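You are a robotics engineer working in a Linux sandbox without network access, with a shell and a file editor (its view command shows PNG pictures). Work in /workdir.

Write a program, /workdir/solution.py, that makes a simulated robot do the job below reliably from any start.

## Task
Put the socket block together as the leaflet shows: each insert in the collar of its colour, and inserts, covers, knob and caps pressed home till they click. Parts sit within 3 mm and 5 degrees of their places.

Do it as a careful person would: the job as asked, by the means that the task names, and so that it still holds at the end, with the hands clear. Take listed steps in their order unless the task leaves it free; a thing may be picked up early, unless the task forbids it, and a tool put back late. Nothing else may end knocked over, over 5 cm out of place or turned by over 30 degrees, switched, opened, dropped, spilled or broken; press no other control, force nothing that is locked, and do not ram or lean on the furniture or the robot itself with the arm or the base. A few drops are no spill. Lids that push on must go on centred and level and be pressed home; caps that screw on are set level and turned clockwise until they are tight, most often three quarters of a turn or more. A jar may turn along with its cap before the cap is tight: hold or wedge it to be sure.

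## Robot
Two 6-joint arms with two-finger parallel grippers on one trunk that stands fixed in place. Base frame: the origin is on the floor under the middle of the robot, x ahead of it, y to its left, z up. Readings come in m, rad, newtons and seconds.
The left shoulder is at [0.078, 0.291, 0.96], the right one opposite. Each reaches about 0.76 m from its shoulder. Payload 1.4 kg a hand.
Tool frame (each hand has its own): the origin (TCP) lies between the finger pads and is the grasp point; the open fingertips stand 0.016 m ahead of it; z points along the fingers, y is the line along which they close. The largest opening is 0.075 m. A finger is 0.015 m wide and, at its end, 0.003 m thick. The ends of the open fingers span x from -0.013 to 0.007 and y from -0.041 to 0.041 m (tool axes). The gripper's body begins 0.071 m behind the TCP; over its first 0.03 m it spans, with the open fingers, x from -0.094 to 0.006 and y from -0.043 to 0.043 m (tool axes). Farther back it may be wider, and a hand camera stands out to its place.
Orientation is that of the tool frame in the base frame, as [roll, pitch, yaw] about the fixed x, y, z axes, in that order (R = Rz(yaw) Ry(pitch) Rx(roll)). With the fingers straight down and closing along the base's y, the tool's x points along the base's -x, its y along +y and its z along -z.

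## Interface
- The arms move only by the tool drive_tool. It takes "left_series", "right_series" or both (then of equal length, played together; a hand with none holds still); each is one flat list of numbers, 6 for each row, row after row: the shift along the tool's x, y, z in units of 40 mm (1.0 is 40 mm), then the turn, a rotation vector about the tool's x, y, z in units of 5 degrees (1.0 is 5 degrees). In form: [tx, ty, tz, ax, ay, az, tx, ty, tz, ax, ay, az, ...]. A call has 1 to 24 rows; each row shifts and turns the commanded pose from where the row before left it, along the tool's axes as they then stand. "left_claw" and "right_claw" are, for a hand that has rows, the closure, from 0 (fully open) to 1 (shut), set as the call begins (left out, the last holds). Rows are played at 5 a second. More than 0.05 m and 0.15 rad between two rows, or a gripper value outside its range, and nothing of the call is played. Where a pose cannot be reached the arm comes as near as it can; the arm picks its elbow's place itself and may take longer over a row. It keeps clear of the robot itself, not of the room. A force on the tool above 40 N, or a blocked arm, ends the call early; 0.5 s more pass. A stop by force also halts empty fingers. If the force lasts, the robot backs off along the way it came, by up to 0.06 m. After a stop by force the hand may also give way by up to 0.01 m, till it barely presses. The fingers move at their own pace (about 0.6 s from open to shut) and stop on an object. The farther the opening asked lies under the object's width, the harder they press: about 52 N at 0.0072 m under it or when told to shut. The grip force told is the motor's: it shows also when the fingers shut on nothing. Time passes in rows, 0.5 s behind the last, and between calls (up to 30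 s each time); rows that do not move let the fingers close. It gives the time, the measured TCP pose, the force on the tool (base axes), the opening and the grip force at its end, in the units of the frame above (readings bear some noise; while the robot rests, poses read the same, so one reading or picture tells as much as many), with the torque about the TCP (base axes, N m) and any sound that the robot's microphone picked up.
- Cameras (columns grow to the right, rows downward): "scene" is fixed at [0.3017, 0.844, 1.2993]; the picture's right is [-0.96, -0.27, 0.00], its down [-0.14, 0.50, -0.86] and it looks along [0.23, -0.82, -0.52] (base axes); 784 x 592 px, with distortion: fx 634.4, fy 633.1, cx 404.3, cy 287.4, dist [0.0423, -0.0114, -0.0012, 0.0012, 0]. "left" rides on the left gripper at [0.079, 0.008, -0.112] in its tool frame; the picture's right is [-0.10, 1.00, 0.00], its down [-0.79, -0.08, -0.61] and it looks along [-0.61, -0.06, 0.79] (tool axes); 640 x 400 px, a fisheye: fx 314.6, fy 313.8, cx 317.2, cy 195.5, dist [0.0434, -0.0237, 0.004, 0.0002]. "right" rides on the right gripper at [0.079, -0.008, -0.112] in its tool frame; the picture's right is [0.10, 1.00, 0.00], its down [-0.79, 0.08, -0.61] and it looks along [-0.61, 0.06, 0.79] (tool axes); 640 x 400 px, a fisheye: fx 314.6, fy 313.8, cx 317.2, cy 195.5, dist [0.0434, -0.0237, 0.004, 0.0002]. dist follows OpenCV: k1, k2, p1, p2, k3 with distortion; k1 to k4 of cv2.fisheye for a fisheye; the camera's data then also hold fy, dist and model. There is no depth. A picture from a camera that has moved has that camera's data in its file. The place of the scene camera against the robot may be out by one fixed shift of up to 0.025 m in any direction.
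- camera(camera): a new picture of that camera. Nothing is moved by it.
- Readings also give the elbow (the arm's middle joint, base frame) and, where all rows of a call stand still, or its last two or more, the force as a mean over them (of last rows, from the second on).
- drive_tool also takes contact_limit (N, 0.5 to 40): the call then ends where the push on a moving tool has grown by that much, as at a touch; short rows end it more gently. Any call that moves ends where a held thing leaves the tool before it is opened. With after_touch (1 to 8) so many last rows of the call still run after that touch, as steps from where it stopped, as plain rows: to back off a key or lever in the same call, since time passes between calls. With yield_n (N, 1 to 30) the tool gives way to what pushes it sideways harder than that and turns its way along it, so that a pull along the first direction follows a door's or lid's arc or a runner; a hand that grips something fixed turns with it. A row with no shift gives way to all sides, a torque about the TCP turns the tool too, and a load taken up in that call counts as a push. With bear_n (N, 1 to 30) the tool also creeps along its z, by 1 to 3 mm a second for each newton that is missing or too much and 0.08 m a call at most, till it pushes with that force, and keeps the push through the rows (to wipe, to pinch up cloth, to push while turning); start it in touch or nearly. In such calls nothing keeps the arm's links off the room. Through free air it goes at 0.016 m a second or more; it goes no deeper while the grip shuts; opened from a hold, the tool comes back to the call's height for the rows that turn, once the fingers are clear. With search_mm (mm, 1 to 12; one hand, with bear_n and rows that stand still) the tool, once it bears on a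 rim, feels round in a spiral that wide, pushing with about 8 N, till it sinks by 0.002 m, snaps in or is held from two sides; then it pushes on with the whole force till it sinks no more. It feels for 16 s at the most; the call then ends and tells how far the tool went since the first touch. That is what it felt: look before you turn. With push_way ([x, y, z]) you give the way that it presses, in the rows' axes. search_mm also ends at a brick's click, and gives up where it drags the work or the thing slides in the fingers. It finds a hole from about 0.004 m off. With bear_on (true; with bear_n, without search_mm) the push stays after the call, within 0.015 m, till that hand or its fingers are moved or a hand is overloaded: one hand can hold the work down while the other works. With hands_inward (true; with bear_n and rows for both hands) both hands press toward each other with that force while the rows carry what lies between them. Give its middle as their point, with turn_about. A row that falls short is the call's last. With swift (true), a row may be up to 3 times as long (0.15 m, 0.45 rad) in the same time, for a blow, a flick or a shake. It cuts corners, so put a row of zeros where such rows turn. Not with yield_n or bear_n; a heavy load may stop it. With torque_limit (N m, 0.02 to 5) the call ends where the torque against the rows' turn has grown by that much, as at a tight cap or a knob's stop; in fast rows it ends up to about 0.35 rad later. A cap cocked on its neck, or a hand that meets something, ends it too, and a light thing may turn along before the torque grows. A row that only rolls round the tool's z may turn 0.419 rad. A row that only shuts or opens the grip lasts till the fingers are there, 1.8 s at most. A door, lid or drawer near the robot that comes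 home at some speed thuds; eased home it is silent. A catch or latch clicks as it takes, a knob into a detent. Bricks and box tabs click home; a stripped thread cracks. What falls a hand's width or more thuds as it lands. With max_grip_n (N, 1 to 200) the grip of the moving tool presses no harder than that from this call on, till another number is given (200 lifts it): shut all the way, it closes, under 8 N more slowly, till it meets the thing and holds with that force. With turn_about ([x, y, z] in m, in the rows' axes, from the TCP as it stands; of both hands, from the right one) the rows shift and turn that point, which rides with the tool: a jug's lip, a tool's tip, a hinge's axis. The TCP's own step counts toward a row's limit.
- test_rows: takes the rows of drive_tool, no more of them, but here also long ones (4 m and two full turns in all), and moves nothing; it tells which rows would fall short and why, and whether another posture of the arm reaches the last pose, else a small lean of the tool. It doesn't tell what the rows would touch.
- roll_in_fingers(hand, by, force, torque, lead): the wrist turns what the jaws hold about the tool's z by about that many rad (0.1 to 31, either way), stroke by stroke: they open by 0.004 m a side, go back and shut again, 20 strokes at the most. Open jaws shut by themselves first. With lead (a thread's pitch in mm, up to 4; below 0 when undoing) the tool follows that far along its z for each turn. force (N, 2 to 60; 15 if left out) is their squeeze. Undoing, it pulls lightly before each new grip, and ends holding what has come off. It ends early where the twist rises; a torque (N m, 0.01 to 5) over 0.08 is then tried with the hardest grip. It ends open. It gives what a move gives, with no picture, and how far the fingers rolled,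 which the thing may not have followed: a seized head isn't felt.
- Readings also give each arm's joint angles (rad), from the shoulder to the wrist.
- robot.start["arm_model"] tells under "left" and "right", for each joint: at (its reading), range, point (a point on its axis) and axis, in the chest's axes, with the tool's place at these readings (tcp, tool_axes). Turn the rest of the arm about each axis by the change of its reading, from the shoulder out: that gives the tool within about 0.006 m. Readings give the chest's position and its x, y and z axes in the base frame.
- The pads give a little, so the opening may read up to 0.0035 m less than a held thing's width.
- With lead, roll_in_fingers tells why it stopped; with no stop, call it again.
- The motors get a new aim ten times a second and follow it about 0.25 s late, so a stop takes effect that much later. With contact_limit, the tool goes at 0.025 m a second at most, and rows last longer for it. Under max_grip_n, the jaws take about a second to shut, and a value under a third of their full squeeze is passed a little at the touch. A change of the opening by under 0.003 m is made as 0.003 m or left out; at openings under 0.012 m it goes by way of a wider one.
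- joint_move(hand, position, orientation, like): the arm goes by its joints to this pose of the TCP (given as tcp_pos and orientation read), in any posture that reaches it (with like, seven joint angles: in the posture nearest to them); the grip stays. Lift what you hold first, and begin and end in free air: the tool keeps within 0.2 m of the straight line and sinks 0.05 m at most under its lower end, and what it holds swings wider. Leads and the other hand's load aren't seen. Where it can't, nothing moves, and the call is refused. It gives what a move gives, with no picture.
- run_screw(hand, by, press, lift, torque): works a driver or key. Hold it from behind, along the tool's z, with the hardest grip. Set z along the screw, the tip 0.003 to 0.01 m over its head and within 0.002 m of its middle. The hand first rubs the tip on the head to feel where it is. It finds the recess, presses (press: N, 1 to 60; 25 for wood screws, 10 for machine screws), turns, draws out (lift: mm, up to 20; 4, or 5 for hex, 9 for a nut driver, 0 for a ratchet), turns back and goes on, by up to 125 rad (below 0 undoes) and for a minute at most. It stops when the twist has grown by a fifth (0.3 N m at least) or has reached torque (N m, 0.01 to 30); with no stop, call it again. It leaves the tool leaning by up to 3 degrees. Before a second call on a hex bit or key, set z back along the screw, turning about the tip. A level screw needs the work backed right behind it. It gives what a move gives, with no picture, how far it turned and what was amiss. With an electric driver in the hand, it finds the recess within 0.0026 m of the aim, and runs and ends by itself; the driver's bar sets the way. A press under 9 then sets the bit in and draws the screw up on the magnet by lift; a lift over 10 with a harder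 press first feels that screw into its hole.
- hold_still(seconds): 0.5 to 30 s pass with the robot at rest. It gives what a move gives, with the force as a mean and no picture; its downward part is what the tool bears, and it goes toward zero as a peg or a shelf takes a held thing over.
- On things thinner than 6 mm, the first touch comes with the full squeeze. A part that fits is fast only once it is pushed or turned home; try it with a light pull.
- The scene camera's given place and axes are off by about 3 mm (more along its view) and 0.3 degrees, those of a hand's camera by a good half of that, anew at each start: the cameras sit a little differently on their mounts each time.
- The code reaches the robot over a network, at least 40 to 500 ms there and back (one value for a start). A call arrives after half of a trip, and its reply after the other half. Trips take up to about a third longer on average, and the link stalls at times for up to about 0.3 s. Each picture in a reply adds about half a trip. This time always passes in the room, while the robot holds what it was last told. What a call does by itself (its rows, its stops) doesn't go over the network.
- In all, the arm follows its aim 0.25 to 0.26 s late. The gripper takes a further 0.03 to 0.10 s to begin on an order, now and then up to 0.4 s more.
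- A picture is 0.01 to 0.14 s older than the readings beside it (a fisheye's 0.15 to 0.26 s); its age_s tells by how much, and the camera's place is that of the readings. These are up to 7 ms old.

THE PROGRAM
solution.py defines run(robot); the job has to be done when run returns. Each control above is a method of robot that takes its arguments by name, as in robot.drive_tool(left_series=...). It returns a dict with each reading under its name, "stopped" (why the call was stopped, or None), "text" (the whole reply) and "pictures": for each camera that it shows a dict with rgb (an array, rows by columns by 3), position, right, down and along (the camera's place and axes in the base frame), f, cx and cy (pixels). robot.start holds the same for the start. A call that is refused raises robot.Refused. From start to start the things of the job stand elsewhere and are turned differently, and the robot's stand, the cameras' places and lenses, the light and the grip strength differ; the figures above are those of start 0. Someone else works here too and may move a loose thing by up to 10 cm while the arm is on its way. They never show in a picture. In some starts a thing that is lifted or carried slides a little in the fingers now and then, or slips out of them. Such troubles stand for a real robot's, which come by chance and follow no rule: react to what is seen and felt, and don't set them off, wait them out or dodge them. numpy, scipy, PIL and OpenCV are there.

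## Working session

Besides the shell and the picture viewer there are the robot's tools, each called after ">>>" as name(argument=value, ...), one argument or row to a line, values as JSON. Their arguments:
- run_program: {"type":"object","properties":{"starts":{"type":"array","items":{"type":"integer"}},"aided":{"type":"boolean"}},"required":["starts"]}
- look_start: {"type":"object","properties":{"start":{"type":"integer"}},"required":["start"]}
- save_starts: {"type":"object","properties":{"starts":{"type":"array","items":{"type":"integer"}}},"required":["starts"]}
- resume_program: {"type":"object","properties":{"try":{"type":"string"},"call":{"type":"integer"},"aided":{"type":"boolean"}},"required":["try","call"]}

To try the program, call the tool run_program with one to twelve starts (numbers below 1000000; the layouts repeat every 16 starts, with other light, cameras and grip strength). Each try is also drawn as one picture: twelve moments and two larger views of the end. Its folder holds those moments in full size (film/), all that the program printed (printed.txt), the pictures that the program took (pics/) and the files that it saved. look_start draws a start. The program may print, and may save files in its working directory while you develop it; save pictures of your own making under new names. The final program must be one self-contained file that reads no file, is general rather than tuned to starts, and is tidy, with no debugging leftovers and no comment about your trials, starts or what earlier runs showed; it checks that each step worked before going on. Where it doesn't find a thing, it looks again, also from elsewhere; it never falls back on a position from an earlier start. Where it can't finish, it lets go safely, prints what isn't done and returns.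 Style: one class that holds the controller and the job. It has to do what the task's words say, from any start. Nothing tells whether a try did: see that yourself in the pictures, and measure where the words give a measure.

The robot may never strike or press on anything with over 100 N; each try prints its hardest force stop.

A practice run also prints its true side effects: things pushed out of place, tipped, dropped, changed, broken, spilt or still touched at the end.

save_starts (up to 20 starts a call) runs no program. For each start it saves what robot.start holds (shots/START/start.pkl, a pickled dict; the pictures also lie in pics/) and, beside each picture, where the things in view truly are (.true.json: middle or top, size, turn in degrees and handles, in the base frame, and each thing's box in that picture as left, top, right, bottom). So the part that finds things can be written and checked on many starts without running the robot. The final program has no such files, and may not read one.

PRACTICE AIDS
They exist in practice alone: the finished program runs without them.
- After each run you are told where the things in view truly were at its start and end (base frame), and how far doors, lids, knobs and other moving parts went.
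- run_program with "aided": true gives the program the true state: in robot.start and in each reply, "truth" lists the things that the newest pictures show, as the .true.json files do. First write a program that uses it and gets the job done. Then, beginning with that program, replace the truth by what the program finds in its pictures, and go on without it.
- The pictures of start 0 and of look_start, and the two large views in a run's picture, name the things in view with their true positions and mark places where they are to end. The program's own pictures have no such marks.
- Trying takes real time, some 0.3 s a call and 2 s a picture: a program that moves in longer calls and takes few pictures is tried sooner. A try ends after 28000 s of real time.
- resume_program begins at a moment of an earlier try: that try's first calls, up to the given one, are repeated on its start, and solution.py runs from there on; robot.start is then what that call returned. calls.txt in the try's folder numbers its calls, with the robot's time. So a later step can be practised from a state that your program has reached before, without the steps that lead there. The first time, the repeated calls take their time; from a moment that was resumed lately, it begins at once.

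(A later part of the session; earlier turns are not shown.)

```bash
cd /workdir; cat src/p1_shape.py src/p2_view.py src/dev_base.py src/z_main.py; cat sm.sh pl.sh ed.py
```

```text
# ---------------------------------------------------------------- shapes (drawn in mm)

PLAIN, RED, BLUE, DARK, WHITE, BRASS, GREY, BROWN = range(8)
# The way in RGB in which each paint stands out from what is around it.
TONES = np.array([[0, 0, 0], [.82, -.55, -.27], [-.75, 0, .75], [-.58, -.58, -.58], [0, 0, 0],
                  [.5, .3, -.8], [0, 0, 0], [.7, 0, -.7]], np.float32)


def oblong(length, width, z, x=0.0, y=0.0, corner=0.0):
    """Outline of a level rectangle, anticlockwise, with its corners rounded."""
    points = []
    for k, (sx, sy) in enumerate([(1, 1), (-1, 1), (-1, -1), (1, -1)]):
        for a in np.pi / 2 * (k + (np.linspace(0, 1, 3) if corner else np.zeros(1))):
            points.append([x + sx * (length / 2 - corner) + corner * np.cos(a),
                           y + sy * (width / 2 - corner) + corner * np.sin(a), z])
    return np.array(points) * MM


def circle(diameter, z, x=0.0, y=0.0, sides=24):
    a = np.arange(sides) * 2 * np.pi / sides
    radius = diameter / 2 / np.cos(np.pi / sides) ** 0.7
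    return np.c_[x + radius * np.cos(a), y + radius * np.sin(a), np.full(sides, z)] * MM


def hull_planes(*outlines):
    """The convex solid round the points, as rows (normal, offset) that are negative inside."""
    return np.unique(np.round(ConvexHull(np.vstack(outlines)).equations, 5), axis=0)


def edge(a, b, face1, face2, paint, outward=None):
    return "edge", np.r_[a, b, face1, face2, unit(face1 + face2) if outward is None else outward, paint]


def dots(points, face, paint):
    return [("spot", np.r_[p, face, paint]) for p in points]


def solid(*outlines):
    return [("solid", np.vstack(outlines))]


def walls(outlines, paint, foot=-EZ, crown=EZ, hole=False):
    """The edges of the walls through a stack of outlines. `foot` and `crown` are the faces that they end at, if any."""
    normals = [unit(np.cross(np.roll(low, -1, 0) - low, high - low)) * (-1 if hole else 1)
               for low, high in zip(outlines, outlines[1:])]
    out = []
    for i in range(len(outlines[0])):
        j = (i + 1) % len(outlines[0])
        faces = [foot] + [normal[i] for normal in normals] + [crown]
        out += [edge(outline[i], outline[j], under, over, paint)
                for outline, under, over in zip(outlines, faces, faces[1:]) if under is not None and over is not None]
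        out += [edge(low[j], high[j], normal[i], normal[j], paint)
                for low, high, normal in zip(outlines, outlines[1:], normals)
                if not hole and np.linalg.norm(high[j] - low[j]) > 4.5 * MM]
    return out


def block(outlines, paint, foot=-EZ, crown=EZ):
    """A convex solid through a stack of outlines, with spots of its paint on the ends and on the tallest wall."""
    out = solid(*outlines) + walls(outlines, paint, foot, crown)
    for outline, face in [(outlines[-1], EZ)] + [(outlines[0], -EZ)] * int(foot is not None and foot[2] < 0):
        corners = outline[len(outline) // 8::len(outline) // 4]
        ring = np.vstack([corners, (corners + np.roll(corners, 1, 0)) / 2]) - outline.mean(0)
        out += dots(outline.mean(0) + 0.8 * ring, face, paint)
    low, high = max(zip(outlines, outlines[1:]), key=lambda pair: pair[1][0, 2] - pair[0][0, 2])
    middle = (low + high) / 2
    for i, (a, b) in enumerate(zip(middle, np.roll(middle, -1, 0))):
        shares = (0.2, 0.5, 0.8) if np.linalg.norm(b - a) > 10 * MM else (0.5,) * (i % 2 == 0 and len(low) > 12)
        out += dots([a + s * (b - a) for s in shares], unit(np.cross(b - a, high[i] - low[i])), paint)
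    return out


def bevelled(length, width, low, high, under=0.0, over=0.0, corner=0.0):
    """The outlines of a slab, or of a disc if no width is given, with its lower and upper rims bevelled."""
    levels = [(under, low)] * int(under > 0) + [(0, low + under), (0, high - over)] + [(over, high)] * int(over > 0)
    if width is None:
        return [circle(length - 2 * cut, z, sides=24 if length > 10 else 12) for cut, z in levels]
    return [oblong(length - 2 * cut, width - 2 * cut, z, corner=corner and max(corner - cut, 0.2)) for cut, z in levels]


def mark(outline, face, paint):
    """A patch of paint, or a hole, on a face."""
    out = []
    for a, b in zip(outline, np.roll(outline, -1, 0)):
        side = unit(np.cross(b - a, face))
        out.append(edge(a, b, face, face, paint, side * np.sign(side @ (a - outline.mean(0)))))
    return out


def shifted(pieces, shift):
    moves = {"edge": np.r_[shift, shift, np.zeros(10)], "spot": np.r_[shift, np.zeros(4)], "solid": shift}
    return [(kind, data + moves[kind]) for kind, data in pieces]


def make_shape(step, pieces):
    """A rigid thing as edge samples to match (`step` mm apart), spots of known paint and convex solids."""
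    rows = []
    for line in (data for kind, data in pieces if kind == "edge"):
        a, b = line[:3], line[3:6]
        count = max(1, int(round(np.linalg.norm(b - a) / (step * MM))))
        rows += [np.r_[a + (k + 0.5) / count * (b - a), unit(b - a), line[6:]] for k in range(count)]
    rows = np.array(rows)
    spots = np.array([data for kind, data in pieces if kind == "spot" and data[6] == rows[0, 15]])
    solids = [data for kind, data in pieces if kind == "solid"]
    at, along, face1, face2, outward = np.split(rows[:, :15], 5, axis=1)
    bend = np.sum(face1 * face2, 1)
    low, high = np.vstack(solids).min(0), np.vstack(solids).max(0)
    return Record(at=at, along=along, face1=face1, face2=face2, outward=outward, paint=rows[:, 15].astype(int),
                  flat=bend > 0.9999, sharp=bend < 0.75, spot_at=spots[:, :3], spot_face=spots[:, 3:6],
                  solids=[hull_planes(s) for s in solids], bounds=np.c_[np.vstack([np.eye(3), -np.eye(3)]), np.r_[-high, low]],
                  extents=[(s.min(0), s.max(0)) for s in solids], points=np.vstack(solids), middle=(low + high) / 2, half=(high - low) / 2)


# ---------------------------------------------------------------- matching shapes in a hand camera's picture

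def ray_hits(solids, points, eye, grow=0.0):
    """Whether a solid lies between each point and the eye, and whether one lies behind the point."""
    before = np.zeros(points.shape[:-1], bool)
    behind = before.copy()
    for planes in solids:
        here = points @ planes[:, :3].T + planes[:, 3] - grow
        slope = eye @ planes[:, :3].T + planes[:, 3] - grow - here
        cut = -here / np.where(np.abs(slope) < 1e-9, 1e-9, slope)
        enter = np.where(slope <= -1e-9, cut, -np.inf).max(-1)
        leave = np.where(slope > -1e-9, cut, np.inf).min(-1)
        before |= np.maximum(enter, 0) < np.minimum(leave, 1)
        behind |= enter < np.minimum(leave, 0)
    return before, behind


def placed(solids, p, grow=0.0):
    """Convex solids carried into the outer frame by pose p."""
    return [(planes - [0, 0, 0, grow]) @ inv(p) for planes in solids]


def camera_pose(picture):
    axes = np.array([picture[k] for k in ("right", "down", "along")], float).T
    return pose(picture["position"], Rotation.from_matrix(axes).as_matrix())


def make_view(picture, **facts):
    raw = picture["rgb"].astype(np.float32)
    fine = cv2.GaussianBlur(raw, (0, 0), 0.8)
    return Record(rgb=picture["rgb"], fine=fine, soft=cv2.GaussianBlur(raw, (0, 0), 1.5),
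                  dist=np.array(picture["dist"], float), level=float(np.median(fine[:200])) + 4,
                  focal=np.array([picture["f"], picture["fy"]]), centre=np.array([picture["cx"], picture["cy"]]),
                  grain=max(0.5, 2.2 * float(np.median(np.abs(np.diff(fine[:150], axis=1))))), **facts)


def mount_view(view, camera, screens=()):
    """Gives a view the pose of its camera, and the solids that stand in its way."""
    view.eye, view.axes, view.screens = camera[:3, 3], camera[:3, :3], list(screens)
    return view


def bent(view, angle):
    k, square = view.dist, angle * angle
    return angle * (1 + square * (k[0] + square * (k[1] + square * (k[2] + square * k[3]))))


def pixels(view, points):
    local = (points - view.eye) @ view.axes
    off = np.hypot(local[..., 0], local[..., 1]) + 1e-12
    angle = np.minimum(np.arctan2(off, local[..., 2]), 1.5)
    return local[..., :2] * (bent(view, angle) / off)[..., None] * view.focal + view.centre


def in_picture(view, where, margin=4):
    size = np.array(view.rgb.shape[1::-1])
    return ((where > margin) & (where < size - margin)).all(-1) & (np.linalg.norm(where - view.centre, axis=-1) < 345)


def sample(image, where):
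    flat = where.reshape(-1, 2).astype(np.float32)
    grid = np.resize(flat, (len(flat) // 512 + 1, 512, 2))
    values = cv2.remap(image, grid, None, cv2.INTER_LINEAR, borderMode=cv2.BORDER_REPLICATE)
    return values.reshape(grid.shape[0] * 512, -1)[:len(flat)].reshape(*where.shape[:-1], -1)


def turned(poses, h, vectors):
    return np.einsum("nij,nj->ni", poses[h, :3, :3], vectors)


def eye_in(view, poses):
    return np.einsum("hji,hj->hi", poses[:, :3, :3], view.eye - poses[:, :3, 3])


def showing_edges(view, shape, poses, screens=()):
    """The edge samples that show at each pose: pose index, sample index, and whether the paint ends there."""
    eye = eye_in(view, poses)
    sight = unit(eye[:, None] - shape.at)
    one, two = np.sum(sight * shape.face1, -1), np.sum(sight * shape.face2, -1)
    border = (one > 0) != (two > 0)
    shows = border | shape.sharp & (np.minimum(one, two) > 0.1) | shape.flat & (one > 0.12)
    h, i = np.nonzero(shows & (np.abs(np.sum(sight * shape.along, -1)) < 0.97))
    hidden, backed = ray_hits(shape.solids, shape.at[i], eye[h], -0.25 * MM)
    points = turned(poses, h, shape.at[i]) + poses[h, :3, 3]
    hidden |= ray_hits(view.screens + list(screens), points, view.eye)[0]
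    keep = ~hidden & in_picture(view, pixels(view, points))
    painted = shape.flat[i] | border[h, i] & (~backed | (shape.paint[i] != shape.paint[0]))
    return h[keep], i[keep], painted[keep]


def match_edges(view, shape, poses, h, i, painted, reach):
    """Seeks each sample's edge up to `reach` pixels to its sides: how far off it is, and how sure."""
    points = turned(poses, h, shape.at[i]) + poses[h, :3, 3]
    along = turned(poses, h, shape.along[i])
    across = unit(np.cross(points - view.eye, along))
    across *= np.where(np.sum(across * turned(poses, h, shape.outward[i]), 1) < 0, -1, 1)[:, None]
    here = pixels(view, points)
    way = (pixels(view, points + 0.1 * MM * across) - here) / (0.1 * MM)
    lag = 2 if reach > 4 else 4
    steps = np.arange(-reach - 1, reach + 1.01, 2 / lag)
    line = here[:, None] + steps[:, None] * unit(way)[:, None]
    if reach > 4:
        colour = sample(view.soft, line)
    else:
        side = unit(pixels(view, points + 0.1 * MM * along) - here)[:, None]
        colour = sum(sample(view.fine, line + k * side) for k in (-2, 0, 2)) / 3
    fall = colour[:, :-lag] - colour[:, lag:]
    agree = np.einsum("nsc,nc->ns", fall, TONES[shape.paint[i]] * painted[:, None])
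    size = np.sqrt(np.einsum("nsc,nsc->ns", fall, fall))
    size = np.maximum(size + 1.5 * np.minimum(agree, 0), 0) + np.maximum(agree, 0)
    size /= 2 * view.grain + 0.04 * colour.mean((1, 2))[:, None]
    steps = steps[lag // 2 + 1:-lag // 2 - 1]
    left, mid, right = size[:, :-2], size[:, 1:-1], size[:, 2:]
    sure = np.where((mid >= left) & (mid > right), mid * mid / (mid * mid + 2.0), 0)
    sure *= (mid / (size.max(1, keepdims=True) + 1e-6)) ** 0.35
    best = np.arange(len(h)), np.argmax(sure * np.exp(-0.5 * (steps / (0.6 * reach)) ** 2), 1)
    between = (right[best] - left[best]) / (2 * mid[best] - left[best] - right[best] + 1e-6)
    return points, across * np.linalg.norm(way, axis=1)[:, None], steps[best[1]] + np.clip(between, -1, 1) / lag, sure[best]


def matches(views, shape, poses, reach, screens):
    """For all edge samples that show: pose and sample index, paint flag, place, pixels per metre across, offset, trust."""
    showing = [(view, showing_edges(view, shape, poses, screens)) for view in views]
    found = [edges + match_edges(view, shape, poses, *edges, reach) for view, edges in showing if len(edges[0])]
    return [np.concatenate(column) for column in zip(*found)]


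def ties(shift, turn):
    """Weights that hold a fit to its first guess, from how far (m, rad; per axis) that may be out."""
    return np.diag(1 / np.r_[np.ones(3) * shift, np.ones(3) * turn] ** 2)


def fit(views, shape, poses, reaches=(8, 6, 4, 3, 2, 2), tie=ties(10 * MM, 15 * DEG), screens=()):
    """Moves each pose till the shape's edges lie on those of the picture."""
    poses = np.array(poses, float).reshape(-1, 4, 4)
    first = poses.copy()
    for reach in reaches:
        found = matches(views, shape, poses, reach, screens)
        if not found:
            break
        h, _, _, points, across, off, sure = found
        pivots = carry(poses, shape.middle[None])[:, 0]
        rows = np.c_[across, np.cross(points - pivots[h], across)]
        drift = np.c_[pivots - carry(first, shape.middle[None])[:, 0],
                      Rotation.from_matrix(poses[:, :3, :3] @ np.swapaxes(first[:, :3, :3], 1, 2)).as_rotvec()]
        member = csr_matrix((np.ones(len(h)), (h, np.arange(len(h)))), shape=(len(poses), len(h)))
        step, spread = np.zeros((len(poses), 6)), 0.25 * reach
        for width in (3, 1.5, 1):
            rest = (off - np.sum(rows * step[h], 1)) / (width * spread)
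            weighted = rows * (sure / (1 + rest ** 2) ** 2 / (2 * spread) ** 2)[:, None]
            normal = (member @ (weighted[:, :, None] * rows[:, None]).reshape(-1, 36)).reshape(-1, 6, 6) + tie
            step = np.linalg.solve(normal, (member @ (weighted * off[:, None]) - drift @ tie)[..., None])[..., 0]
        poses[:, :3, :3] = Rotation.from_rotvec(step[:, 3:]).as_matrix() @ poses[:, :3, :3]
        poses[:, :3, 3] = pivots + step[:, :3] - poses[:, :3, :3] @ shape.middle
    return poses


def support(views, shape, poses, screens=(), tight=1.0):
    """For each pose, the share of its showing edges that the picture bears out, and how many show."""
    poses = np.array(poses, float).reshape(-1, 4, 4)
    found = matches(views, shape, poses, 3, screens)
    if not found:
        return np.zeros((2, len(poses)))
    h, i, painted, _, _, off, sure = found
    weight = np.where(painted, 1.0 + shape.flat[i], 0.5)
    total = np.bincount(h, weight, len(poses))
    borne = np.bincount(h, weight * sure * np.exp(-0.5 * (off / tight) ** 2), len(poses))
    return borne / (total + 2), total


def scatter(view, guess, count, spread):
    """A guess, and others like it that are out by some `spread` degrees as the camera sees them."""
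    turns = Rotation.from_rotvec(np.random.default_rng(count).normal(0, spread * DEG, (count, 3))).as_matrix()
    return np.array([guess] + [pose(view.eye, turn) @ pose(-view.eye) @ guess for turn in turns])


def best_fit(view, thing, guesses, tie=ties(15 * MM, 6 * DEG), screens=(), reaches=(12, 8, 6, 4, 3)):
    """The pose that the picture bears out best, starting from these guesses, and how well it does."""
    poses = fit([view], thing.rough, guesses, reaches, tie, screens)
    scores, counts = support([view], thing.rough, poses, screens)
    best = fit([view], thing.shape, poses[np.argmax(scores * counts ** 0.3)], (3, 2, 2, 2), tie, screens)
    return best[0], support([view], thing.shape, best, screens)[0][0]


import pickle, time
np.set_printoptions(precision=1, suppress=True, linewidth=200, floatmode='fixed')
LOG = open('dev.log', 'w')
def log(*a): print(*a, file=LOG, flush=True)
TN={'frame':'cover frame','knob':'timer knob','cap':'blanking cap'}
class Spy:
    """Wraps the robot: keeps every picture with the readings and truth beside it."""
    def __init__(s, robot):
        s.r = robot; s.start = robot.start; s.Refused = robot.Refused; s.last = robot.start; s.shots = []; s.tag = ''; s.n = 0; s.now = None
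    def drive_tool(s, **k):
        s.n += 1; r = s.last = s.r.drive_tool(**k)
        s.tell(r); return r
    def joint_move(s, **k):
        s.n += 1; r = s.last = s.r.joint_move(**k); s.tell(r); return r
    def tell(s, r):
        extra = [l for l in r['text'].split('\n') if not l.startswith(('left_', 'right_', 't:', 'chest', 'left joints', 'right joints', 'stops so far'))]
        if extra or r['stopped']: log('   call', s.n, [e[:110] for e in extra])
    def camera(s, camera):
        s.n += 1; r = s.r.camera(camera=camera); p = dict(r['pictures'][camera]); s.now = r.get('truth')
        p['rgb'] = cv2.imencode('.png', p['rgb'])[1]
        s.shots.append(dict(n=s.n, tag=s.tag, hand=camera, pic=p, read={k: v for k, v in s.last.items() if k.startswith(camera + '_') or k == 't'}, truth=r.get('truth')))
        return r
    def save(s):
        pickle.dump(({k: v for k, v in s.start.items() if k != 'pictures'}, s.shots), open('shots.pkl', 'wb'))
def show(J,v,*items):
    if not hasattr(J.robot,'shots'): return
    J.robot.shots[-1].setdefault('extra',[]).append(dict(cam=pose(v.eye,v.axes),poses=[it[1] for it in items],tool=[a.tool for a in J.arms],
        dots=[pixels(v,carry(p,shape.at[showing_edges(v,shape,p[None],screens)[1]])) for shape,p,screens in items],screens=[it[2] for it in items],box=J.box.pose))
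    log('   pic',J.robot.n)
def verify(J,part,p):
    c=[t for t in (J.robot.now or []) if t['name']==TN.get(part.name,part.name)]
    if c:
        m=centre(part,p); t=min(c,key=lambda t:np.linalg.norm(m-t['centre']))
        log('      truth',(m-t['centre'])*1000,'tilt',round(np.degrees(np.arccos(np.clip(p[2,2],-1,1)))),t['tilt'],'yaw',round((np.degrees(np.arctan2(p[1,0],p[0,0]))-t['yaw']+90)%180-90))
def checkpoint(J):
    log('   cp', J.robot.n, 't', J.reply['t'], 'cpu', round(time.process_time()))
    keep=('pose','seat','taken_from','done','misses','presses','clicks')
    pickle.dump(dict(arms=[{**vars(a),'part':a.part and [p is a.part for p in J.parts].index(True)} for a in J.arms],parts=[{k:v for k,v in vars(p).items() if k in keep} for p in J.parts],
        box=J.box.pose,board=J.board.pose,clicks=J.clicks,surveys=J.surveys),open(f'cp_{J.robot.n}.pkl','wb'))
def restore(r,path):
    S=pickle.load(open(path,'rb')); J=SocketBlockJob.__new__(SocketBlockJob); J.robot=r; r.n=int(path.split('_')[-1][:-4])
    J.parts=make_parts(); pieces=box_pieces()
    for p,d in zip(J.parts,S['parts']):
        vars(p).update(d)
        if p.done: pieces+=shifted(p.pieces,p.seat[:3,3])
    J.arms=[Record(**{**d,'part':None if d['part'] is None else J.parts[d['part']]}) for d in S['arms']]
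    J.box,J.board=make_thing('box',pieces,3),make_thing('board',board_pieces(),12); J.box.pose,J.board.pose,J.surveys=S['box'],S['board'],S['surveys']; J.clicks=0
    if 'left_tcp_pos' in r.start: J.note(r.start)
    J.clicks=S['clicks']
    return J
RESUME=None
def run(robot):
    r=Spy(robot)
    try:
        if RESUME is None: J=SocketBlockJob(r); J.run()
        else:
            J=restore(r,RESUME)
            for p in [p for p in J.parts if not p.done][:RESUME_PARTS]: J.put_on(p)
            J.finish()
        log('END',[p.name for p in J.parts if not p.done],r.n,J.reply['t'])
    finally: r.save()


def run(robot):
    SocketBlockJob(robot).run()
#!/bin/bash
# summary of runs: sm.sh 025
for d in /workdir/runs/$1*; do echo "== $(basename $d): $(grep -h 'PART\|TROUBLE\|END\|goal stage\|stopped\|thud\|refind\|out of reach' $d/dev.log | sed 's/^PART \(..\)[a-z]* *\(.\?\)[a-z]* /\1\2@/; s/ *goal stage.*/stage/; s/TROUBLE /!/; s/^ *call //' | cut -c1-70 | tr '\n' ' ') $(cat $d/printed.txt 2>/dev/null)"; done
#!/bin/bash
# pl.sh rundir-prefix from-pattern nlines [drop]
d=$(ls -d /workdir/runs/$1* | tail -1)
grep -v "   cp${4:+\\|$4}" $d/dev.log | grep -A$3 -m1 "$2" | cut -c1-130 | sed 's/\[ */[/g; s/\([^ ]\)  */\1 /g; s/^ *//' | awk '/^pic/{printf " #%s",$2; next}{printf "\n%s",$0}'; echo
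def sub(f,*pairs):
    f='/workdir/src/'+f; s=open(f).read()
    for a,b in zip(pairs[::2],pairs[1::2]):
        assert a in s,(f,a); s=s.replace(a,b)
    open(f,'w').write(s)
def between(f,start,end,new):
    f='/workdir/src/'+f; s=open(f).read(); i=s.index(start); j=s.index(end,i) if end else len(s)
    open(f,'w').write(s[:i]+new+s[j:])
```

```bash
cd /workdir; cat src/p3_find.py
```

```text
# ---------------------------------------------------------------- finding things by their paint

TABLE_TOP, BOARD_THICK = 0.74, 0.012
CELL = 3 * MM
FIELD = np.stack(np.meshgrid(np.arange(0.16, 0.78, CELL), np.arange(-0.54, 0.58, CELL), [TABLE_TOP]), -1)[:, :, 0]


def paint_shares(view, colours):
    """How well each colour passes for each of the paints, from 0 to 1."""
    r, g, b = np.moveaxis(np.log(colours + 4), -1, 0)
    light, tint = np.log((colours.mean(-1) + 4) / view.level), np.abs(r - b - 0.1)
    margins = [1 + 0 * r, np.minimum(r - g, r - 2 * g + b) - 0.25, b - r - 0.2, np.minimum(-0.25 * light - 0.08, 0.45 - tint),
               np.minimum(0.4 * light - 0.1, 0.25 - tint), g - b - 0.2, np.minimum(light + 0.9, 0.3 - tint),
               np.minimum(r - b - 0.38, 0.55 - r + g)]
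    return 0.5 + 0.5 * np.tanh(np.stack(margins, -1) / 0.12)


def in_sight(view, points, screens=()):
    return in_picture(view, pixels(view, points)) & ~ray_hits(view.screens + list(screens), points, view.eye)[0]


def overhead(views, surface, screens=()):
    """A map of the paints on a surface over the field, as the views show it on average."""
    total, weights = 0, 0.1
    for view in views:
        shows = cv2.resize(in_sight(view, surface[::3, ::3], screens).astype(np.float32), surface.shape[1::-1]) > 0.99
        weight = (shows * np.minimum(0.35 / np.linalg.norm(surface - view.eye, axis=-1), 1) ** 3)[..., None]
        total, weights = total + weight * paint_shares(view, sample(view.soft, pixels(view, surface))), weights + weight
    usual = np.median((total / weights)[weights[..., 0] > 0.3], axis=0) if np.max(weights) > 0.3 else 0
    return ((total + 0.1 * usual) / weights).astype(np.float32)


def likely_places(paints, shape, count, allowed=True):
    """The cells of a map where a patch of the shape's paint has about its outline, best first, each with its yaw."""
    radius = np.linalg.norm(shape.half[:2])
    smear = 0.3 * shape.half[2]
    reach = np.arange(-int(radius / CELL) - 8, int(radius / CELL) + 9) * CELL
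    cells = np.stack(np.meshgrid(reach, reach, [-0.01]), -1)[:, :, 0]
    inner, between, outer = (ray_hits(shape.solids, cells, 100 * EZ, grow)[0] for grow in (smear, 2 * smear, 2 * smear + 9 * MM))
    ring = outer & ~between
    stencil = (inner / inner.sum() - ring / max(ring.sum(), inner.sum())).astype(np.float32)
    yaws = np.arange(0, 180, min(0.012 / radius / DEG, 30))
    turns = [cv2.getRotationMatrix2D((len(reach) // 2,) * 2, -yaw, 1) for yaw in yaws]
    fits = np.array([cv2.filter2D(paints[..., shape.paint[0]], -1, cv2.warpAffine(stencil, turn, stencil.shape))
                     for turn in turns])
    best = fits.max(0) * allowed
    places = []
    while len(places) < count and best.max() > 0.06:
        cell = np.unravel_index(best.argmax(), best.shape)
        places.append((cell, yaws[fits[:, cell[0], cell[1]].argmax()]))
        best[np.linalg.norm(FIELD - FIELD[cell], axis=-1) < max(radius, 0.025)] = 0
    return places


def box_guesses(view):
    """Poses of the box that put its red and blue collars on patches of those colours."""
    surface = FIELD + (BOARD_THICK + COLLAR_TOP * MM) * EZ
    paints, patches = overhead([view], surface), []
    for paint in (RED, BLUE):
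        stats = cv2.connectedComponentsWithStats((paints[..., paint] > 0.3).astype(np.uint8))[2][1:]
        patches.append([surface[y + high // 2, x + wide // 2] for x, y, wide, high, area in stats if area > 10])
    return [pose((red + blue) / 2, swing(EX, unit(blue - red))) @ pose(-COLLAR_TOP * MM * EZ)
            for red, blue in itertools.product(*patches) if abs(np.linalg.norm(blue - red) - 2 * PITCH * MM) < 0.025]


def paint_match(view, shape, poses, screens=()):
    """For each pose, how well the picture has the shape's paint at its spots."""
    eye = eye_in(view, poses)
    h, i = np.nonzero(np.sum(unit(eye[:, None] - shape.spot_at) * shape.spot_face, -1) > 0.2)
    points = turned(poses, h, shape.spot_at[i]) + poses[h, :3, 3]
    shows = in_sight(view, points, screens) & ~ray_hits(shape.solids, shape.spot_at[i], eye[h], -0.25 * MM)[0]
    shaded = (shape.paint[0] == WHITE) & (turned(poses, h, shape.spot_face[i])[:, 2] < 0.7)
    shares = paint_shares(view, sample(view.fine, pixels(view, points)))
    right = np.where(shaded, shares[:, GREY], shares[:, shape.paint[0]])
    return np.bincount(h, shows * right, len(poses)) / (np.bincount(h, shows, len(poses)) + 0.2)


def evidence(view, thing, shape, poses, screens=()):
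    """For each pose, how much of the picture speaks for the thing lying so, and the most that could."""
    shares, counts = support([view], shape, poses, screens)
    lean = np.max([poses[:, 2, :3] @ rest[2, :3] for rest in thing.rests], axis=0)
    usual = 1 - 0.05 * (1 - poses[:, 2, 2]) - 0.08 * np.minimum((1 - lean) / 0.03, 1)
    return counts * (shares - 0.3) / 0.7 * np.sqrt(paint_match(view, shape, poses, screens)) * usual, counts


def resting(shape, turn, spot):
    """The pose of a shape that lies turned this way with its middle over a spot of the floor."""
    middle = turn[:3, :3] @ shape.middle
    return moved(turn, spot - [middle[0], middle[1], (shape.points @ turn[2, :3]).min()])


def lies(part, spot, yaw):
    """The ways in which a part may lie over a spot."""
    if len(part.rests) == 1:
        return resting(part.shape, spin(EZ, yaw), spot + 0.008 * EZ)[None]
    return np.array([resting(part.shape, spin(EZ, yaw + more) @ rest, spot) for rest in part.rests
                     for more in range(0, 1 if len(part.turns) > 4 and rest[2, 2] ** 2 > 0.5 else 180, 30)])


def centre(thing, p):
    return p[:3, :3] @ thing.shape.middle + p[:3, 3]


def jostled(shape, poses, count, shift, degrees):
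    """Each pose as it is and, `count` in all, shifted and tilted at random about the shape's middle."""
    out = np.repeat(poses, count, 0)
    noise = np.random.default_rng(len(out)).normal(size=(len(out), 6)) * np.r_[shift, shift, shift / 2, [degrees * DEG] * 3]
    noise[::count] = 0
    middles = carry(out, shape.middle[None])[:, 0] + noise[:, :3]
    out[:, :3, :3] = Rotation.from_rotvec(noise[:, 3:]).as_matrix() @ out[:, :3, :3]
    out[:, :3, 3] = middles - out[:, :3, :3] @ shape.middle
    return out


def search(view, thing, first, screens):
    """The few best poses of a thing in a view, each of another lie, from guesses that may be well out."""
    shape, tie = thing.rough, ties(np.array([15, 15, 4]) * MM, 12 * DEG)
    kept, guesses = np.zeros((0, 4, 4)), jostled(shape, first, 2, 6 * MM, 0)
    for wide in (True, False, False):
        poses = np.vstack([kept, fit([view], shape, guesses, (14, 12, 9, 5, 3) if wide else (8, 5, 3, 3), tie, screens)])
        poses = poses[np.argsort(-evidence(view, thing, shape, poses, screens)[0])]
        kept = []
        while len(poses) and len(kept) < 4:
            kept.append(poses[0])
            alike = np.einsum("hij,tij->ht", poses[:, :3, :3], (poses[0] @ thing.turns)[:, :3, :3]).max(1)
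            poses = poses[alike < 1 + 2 * np.cos(25 * DEG)]
        kept = np.array(kept)
        guesses = jostled(shape, kept, 6, 3 * MM, 9)
        if wide:
            shift = (centre(thing, kept[0]) - centre(thing, first[0])) * [1, 1, 0]
            overturned = [kept[0] @ pose(shape.middle) @ spin(EZ, yaw) @ rest @ pose(-shape.middle)
                          for rest in thing.rests for yaw in (0, 90)]
            guesses = np.vstack([guesses, pose(shift) @ first, overturned])
    return kept


def refit(view, thing, poses, screens):
    """Each of the poses, found elsewhere, as this view shows it best."""
    tie = ties(6 * MM, 4 * DEG)
    tries = fit([view], thing.rough, jostled(thing.rough, poses, 5, 3 * MM, 0), (6, 4, 3), tie, screens)
    best = evidence(view, thing, thing.rough, tries, screens)[0].reshape(len(poses), -1).argmax(1)
    return fit([view], thing.shape, tries[5 * np.arange(len(poses)) + best], (3, 2), tie, screens)


def recognise(views, thing, guesses, screens=()):
    """The pose near the guesses that the nearest views bear out best, with the evidence for it and its score."""
    spots = carry(guesses[0], thing.rough.spot_at)
    worth = np.array([in_sight(view, spots, screens).mean() ** 3 / np.linalg.norm(spots.mean(0) - view.eye) for view in views])
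    chosen = [views[k] for k in np.argsort(-worth)[:3] if worth[k] >= 0.25 * worth.max()]
    poses = np.vstack([search(view, thing, guesses, screens) for view in chosen[:2]])
    fits = np.array([refit(view, thing, poses, screens) for view in chosen])
    gains, counts = np.swapaxes([evidence(view, thing, thing.shape, p, screens) for view, p in zip(chosen, fits)], 0, 1)
    k = gains.sum(0).argmax()
    weights = np.maximum(gains[:, k], 1) ** 2
    middle = np.average(carry(fits[:, k], thing.shape.middle[None])[:, 0], 0, weights)
    turn = Rotation.from_matrix(fits[:, k, :3, :3]).mean(weights).as_matrix()
    return Record(pose=pose(middle - turn @ thing.shape.middle, turn), gain=gains[:, k].mean(), eye=chosen[0].eye,
                  score=gains[:, k].sum() / (counts[:, k].sum() + 1))
```

```bash
cd /workdir; ./sm.sh 025; ./pl.sh 025_start14 "PART knob" 90 'truth\|pic'; ls runs/025*/ | head -80 | tr '\n' ' '
```

```text
== 025_start14: soi@28 stage swi@81 tii@116 fr@151 !it would not go in 195 stage soc@240 swc@286 tic@323 !it would not go in 356 stage kn@409 !it would not go in 453 stage !it would not go in 503 stage !it would not go in 552 stage ca@593 ca@637 END [] 672 1407.5  
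== 025_start6: soi@28 swi@64 tii@100 fr@136 soc@164 swc@199 tic@234 kn@270 ca@304 ca@337 END [] 372 721.7  
== 025_start7: soi@28 swi@64 tii@100 fr@136 soc@174 swc@211 tic@247 !it would not go in 280 kn@305 ca@339 !it would not go in 383 stage !it would not go in 434 stage !it would not go in 486 stage !it would not go in 537 stage ca@589 END [] 631 1227.8  
== 025_start8: soi@28 swi@63 tii@99 fr@135 !it would not go in 178 stage soc@212 swc@248 tic@284 kn@320 !it would not go in 362 stage !it would not go in 412 stage !it would not go in 462 stage ca@525 ca@558 END [] 603 1003.8  

PART knob 409
inspect 0.8 [1.7 -4.3 -1.4] tilt 3
plan knob 0.07 0.19 0.34
arm left width 0.027 lean 29 fitting True
see part 0.87 [-0.1 0.3 1.1] 2.2
see part 0.83 [0.7 1.6 0.8] 0.4
land [-0.9 0.4 -1.3]
land [0.6 0.1 -1.7]
land [-0.4 0.6 -1.1]
closed 26.5 27.0
see held 0.77 [1.2 0.0 0.8] [0.0 -0.5 -0.0]
goal seat 0.15 [558.0 57.2 827.9]
see held 0.8 [0.0 -0.0 -0.1] [0.0 0.5 -0.0]
see box 0.81 [-0.4 0.9 -1.0] [0.1 0.4 0.1]
see held 0.75 [-0.1 -0.0 0.2] [0.0 -0.1 0.0]
see box 0.76 [-0.1 -1.6 1.2] [-0.1 -0.1 -0.2]
at [0.9 0.5 0.0] [0.9 0.5 0.0] [0.2 -0.2 0.1] [-2.6 0.0 0.2]
at [1.7 -0.1 -0.4] [1.7 -0.1 -0.4] [-0.2 -0.0 0.0] [-0.2 -0.2 2.8]
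at [1.0 0.4 -0.5] [1.0 0.4 -0.5] [-0.2 -0.1 0.0] [1.1 -1.0 4.3]
at [0.9 0.5 -0.8] [0.9 0.5 -0.8] [-0.2 -0.0 0.1] [0.3 -0.9 4.5]
at [0.9 0.1 -0.8] [0.9 0.1 -0.8] [-0.3 -0.0 0.1] [-0.7 0.4 4.8]
at [2.0 0.5 -0.3] [2.0 0.5 -0.3] [-0.0 -0.1 -0.0] [3.4 -2.4 5.5]
see box 0.75 [0.1 1.9 -1.2] [0.2 0.2 0.3]
see held 0.74 [0.1 -0.0 -0.2] [-0.0 0.1 0.0]
seat off [3.6 -0.2 11.1] [0.1 -0.2 -0.3]
see held 0.79 [-0.3 -0.0 0.5] [-0.0 -0.0 -0.0]
see box 0.77 [-0.2 -1.7 1.2] [-0.2 -0.2 -0.2]
at [0.7 0.2 -0.5] [0.7 0.2 -0.5] [0.4 0.0 0.3] [-3.7 1.1 0.0]
at [0.8 0.1 -0.9] [0.8 0.1 -0.9] [0.2 -0.1 0.0] [-1.2 -0.1 3.1]
at [0.7 0.2 -1.0] [0.8 0.2 -1.0] [0.2 -0.1 0.0] [0.4 -0.6 3.4]
at [0.9 -0.2 -1.3] [0.9 -0.2 -1.3] [0.2 -0.1 0.0] [-0.6 0.2 3.1]
at [0.8 -0.2 -1.4] [0.8 -0.2 -1.4] [0.1 -0.1 0.1] [-1.0 0.1 3.2]
at [1.0 -0.0 -1.2] [1.0 -0.0 -1.2] [0.1 -0.1 0.1] [-3.5 0.9 3.7]
see box 0.75 [-0.3 2.4 -1.9] [0.1 0.2 0.4]
see held 0.74 [0.2 -0.0 -0.4] [-0.0 0.1 0.0]
seat off [3.1 -0.5 11.0] [0.3 -0.1 -0.3]
see held 0.73 [0.2 0.0 -0.4] [-0.0 -0.3 0.0]
see box 0.76 [0.2 -2.6 1.6] [-0.1 -0.2 -0.3]
at [0.7 1.0 0.4] [0.7 1.0 0.4] [0.6 0.1 -0.0] [-3.4 2.1 -0.1]
at [0.8 1.0 0.2] [0.8 1.0 0.2] [0.6 0.1 -0.0] [0.8 -1.0 3.1]
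at [0.7 0.6 -0.1] [0.7 0.6 -0.1] [0.5 0.2 -0.0] [0.1 -0.9 2.9]
at [0.8 0.4 -0.4] [0.8 0.4 -0.4] [0.6 0.0 -0.1] [2.2 -0.6 4.1]
at [1.1 0.1 -0.9] [1.1 0.1 -0.9] [0.5 0.1 -0.2] [-1.9 1.0 4.0]
at [0.5 0.5 -0.5] [0.5 0.5 -0.5] [0.5 0.0 -0.0] [-2.8 0.8 2.6]
see box 0.75 [-0.3 3.1 -1.7] [0.1 0.3 0.3]
see held 0.75 [-0.3 -0.0 0.6] [0.0 0.4 -0.0]
seat off [3.6 0.7 10.9] [0.5 0.1 -0.4]
TROUBLE it would not go in 453
goal stage 1.47 [439.5 202.4 752.0]
see held 0.82 [0.0 0.0 0.0] [0.0 -0.2 -0.0]
inspect 0.86 [2.0 0.1 -1.8] tilt 3
plan knob 0.08 0.17 0.33
arm left width 0.027 lean 28 fitting True
see part 0.89 [0.5 -1.2 -1.1] 1.4
see part 0.89 [-0.6 1.5 0.6] 1.2
land [0.3 -0.4 2.1]
land [0.5 -0.8 0.9]
closed 27.1 27.0
see held 0.7 [-0.5 0.0 -4.0] [0.0 -1.4 0.0]
goal seat 0.25 [558.2 59.1 825.9]
see held 0.75 [-0.6 -0.0 1.5] [-0.0 1.6 0.0]
see box 0.8 [0.0 -3.0 0.7] [-0.2 -0.2 -0.5]
see held 0.73 [-0.1 -0.0 0.3] [-0.0 0.1 0.0]
see box 0.77 [0.4 -0.1 1.4] [0.0 -0.2 0.2]
at [-0.1 -0.7 -0.0] [-0.1 -0.7 -0.0] [0.3 0.1 0.1] [-1.6 1.0 0.3]
at [0.7 -1.0 -0.7] [0.7 -1.0 -0.7] [0.1 0.2 -0.0] [-1.9 -0.2 3.8]
at [0.2 -1.0 -0.8] [0.2 -1.0 -0.8] [0.1 0.1 -0.1] [-2.9 0.9 2.6]
at [-0.1 -0.8 -1.0] [-0.1 -0.8 -1.0] [0.0 0.1 -0.0] [0.4 1.2 4.1]
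at [0.2 -0.8 -1.2] [0.2 -0.8 -1.2] [-0.0 0.2 -0.1] [-0.3 0.5 4.8]
at [0.3 -0.5 -0.7] [0.3 -0.5 -0.7] [0.0 0.0 -0.0] [-1.1 0.1 3.5]
see box 0.75 [0.1 2.5 -1.7] [0.1 0.3 0.2]
see held 0.69 [0.7 0.0 -1.1] [-0.0 0.0 0.0]
seat off [2.2 -1.9 11.5] [0.3 0.0 -0.2]
see held 0.71 [-0.4 0.0 0.6] [-0.0 -0.2 0.0]
see box 0.77 [-0.0 -2.4 1.4] [-0.1 -0.2 -0.3]
at [0.8 1.1 0.5] [0.8 1.1 0.4] [0.3 -0.1 0.1] [-2.6 0.6 0.5]
at [1.2 0.9 0.4] [1.2 0.9 0.3] [0.4 -0.0 0.0] [1.6 -1.2 3.6]
at [0.8 0.7 -0.0] [0.8 0.7 -0.1] [0.4 -0.0 0.0] [1.0 -0.4 4.1]
at [1.1 0.0 0.0] [1.1 0.0 0.0] [0.5 -0.1 0.0] [-0.6 0.4 2.5]
at [0.8 -0.1 -0.1] [0.8 -0.1 -0.1] [0.4 -0.0 0.0] [-0.3 -0.1 2.7]
at [0.7 0.2 0.1] [0.7 0.2 0.1] [0.5 -0.1 0.0] [-3.7 1.7 1.5]
see box 0.74 [-0.5 2.9 -1.0] [0.2 0.2 0.3]
see held 0.74 [-0.6 0.0 1.0] [-0.0 -0.2 0.0]
seat off [3.9 1.2 10.7] [0.9 -0.3 -0.2]
see held 0.73 [0.5 0.0 -0.8] [-0.0 0.3 0.0]
see box 0.77 [0.2 -2.4 1.2] [0.0 -0.1 -0.2]
at [-1.3 0.4 0.1] [-1.3 0.4 0.1] [0.5 0.1 0.3] [-2.3 1.4 0.2]
at [-0.9 -0.2 -0.5] [-0.9 -0.2 -0.5] [0.0 0.2 0.1] [-5.0 1.5 -0.4]
at [-0.7 0.1 -0.4] [-0.7 0.1 -0.4] [0.3 0.2 0.2] [0.7 -0.2 4.3]
at [-1.0 -0.0 -0.6] [-1.0 -0.0 -0.6] [0.4 0.2 0.2] [-0.6 0.3 4.6]
at [-0.9 -0.4 -0.8] [-0.8 -0.4 -0.8] [0.2 0.1 0.2] [-2.1 1.1 3.0]
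runs/025_start14/: calls.txt cp_105.pkl cp_116.pkl cp_126.pkl cp_140.pkl cp_151.pkl cp_163.pkl cp_195.pkl cp_202.pkl cp_214.pkl cp_238.pkl cp_240.pkl cp_250.pkl cp_274.pkl cp_28.pkl cp_286.pkl cp_297.pkl cp_311.pkl cp_323.pkl cp_334.pkl cp_356.pkl cp_364.pkl cp_374.pkl cp_38.pkl cp_398.pkl cp_409.pkl cp_421.pkl cp_45.pkl cp_453.pkl cp_460.pkl cp_471.pkl cp_503.pkl cp_510.pkl cp_520.pkl cp_552.pkl cp_559.pkl cp_56.pkl cp_569.pkl cp_583.pkl cp_593.pkl cp_604.pkl cp_628.pkl cp_637.pkl cp_648.pkl cp_662.pkl cp_671.pkl cp_70.pkl cp_81.pkl cp_91.pkl dev.log film film.png pics printed.txt shots.pkl solution.py  runs/025_start6/: calls.txt cp_100.pkl cp_111.pkl cp_125.pkl cp_136.pkl cp_148.pkl cp_162.pkl cp_164.pkl cp_174.pkl cp_188.pkl cp_199.pkl cp_209.pkl cp_223.pkl cp_234.pkl cp_245.pkl cp_259.pkl cp_270.pkl cp_28.pkl cp_280.pkl cp_294.pkl cp_304.pkl 
```

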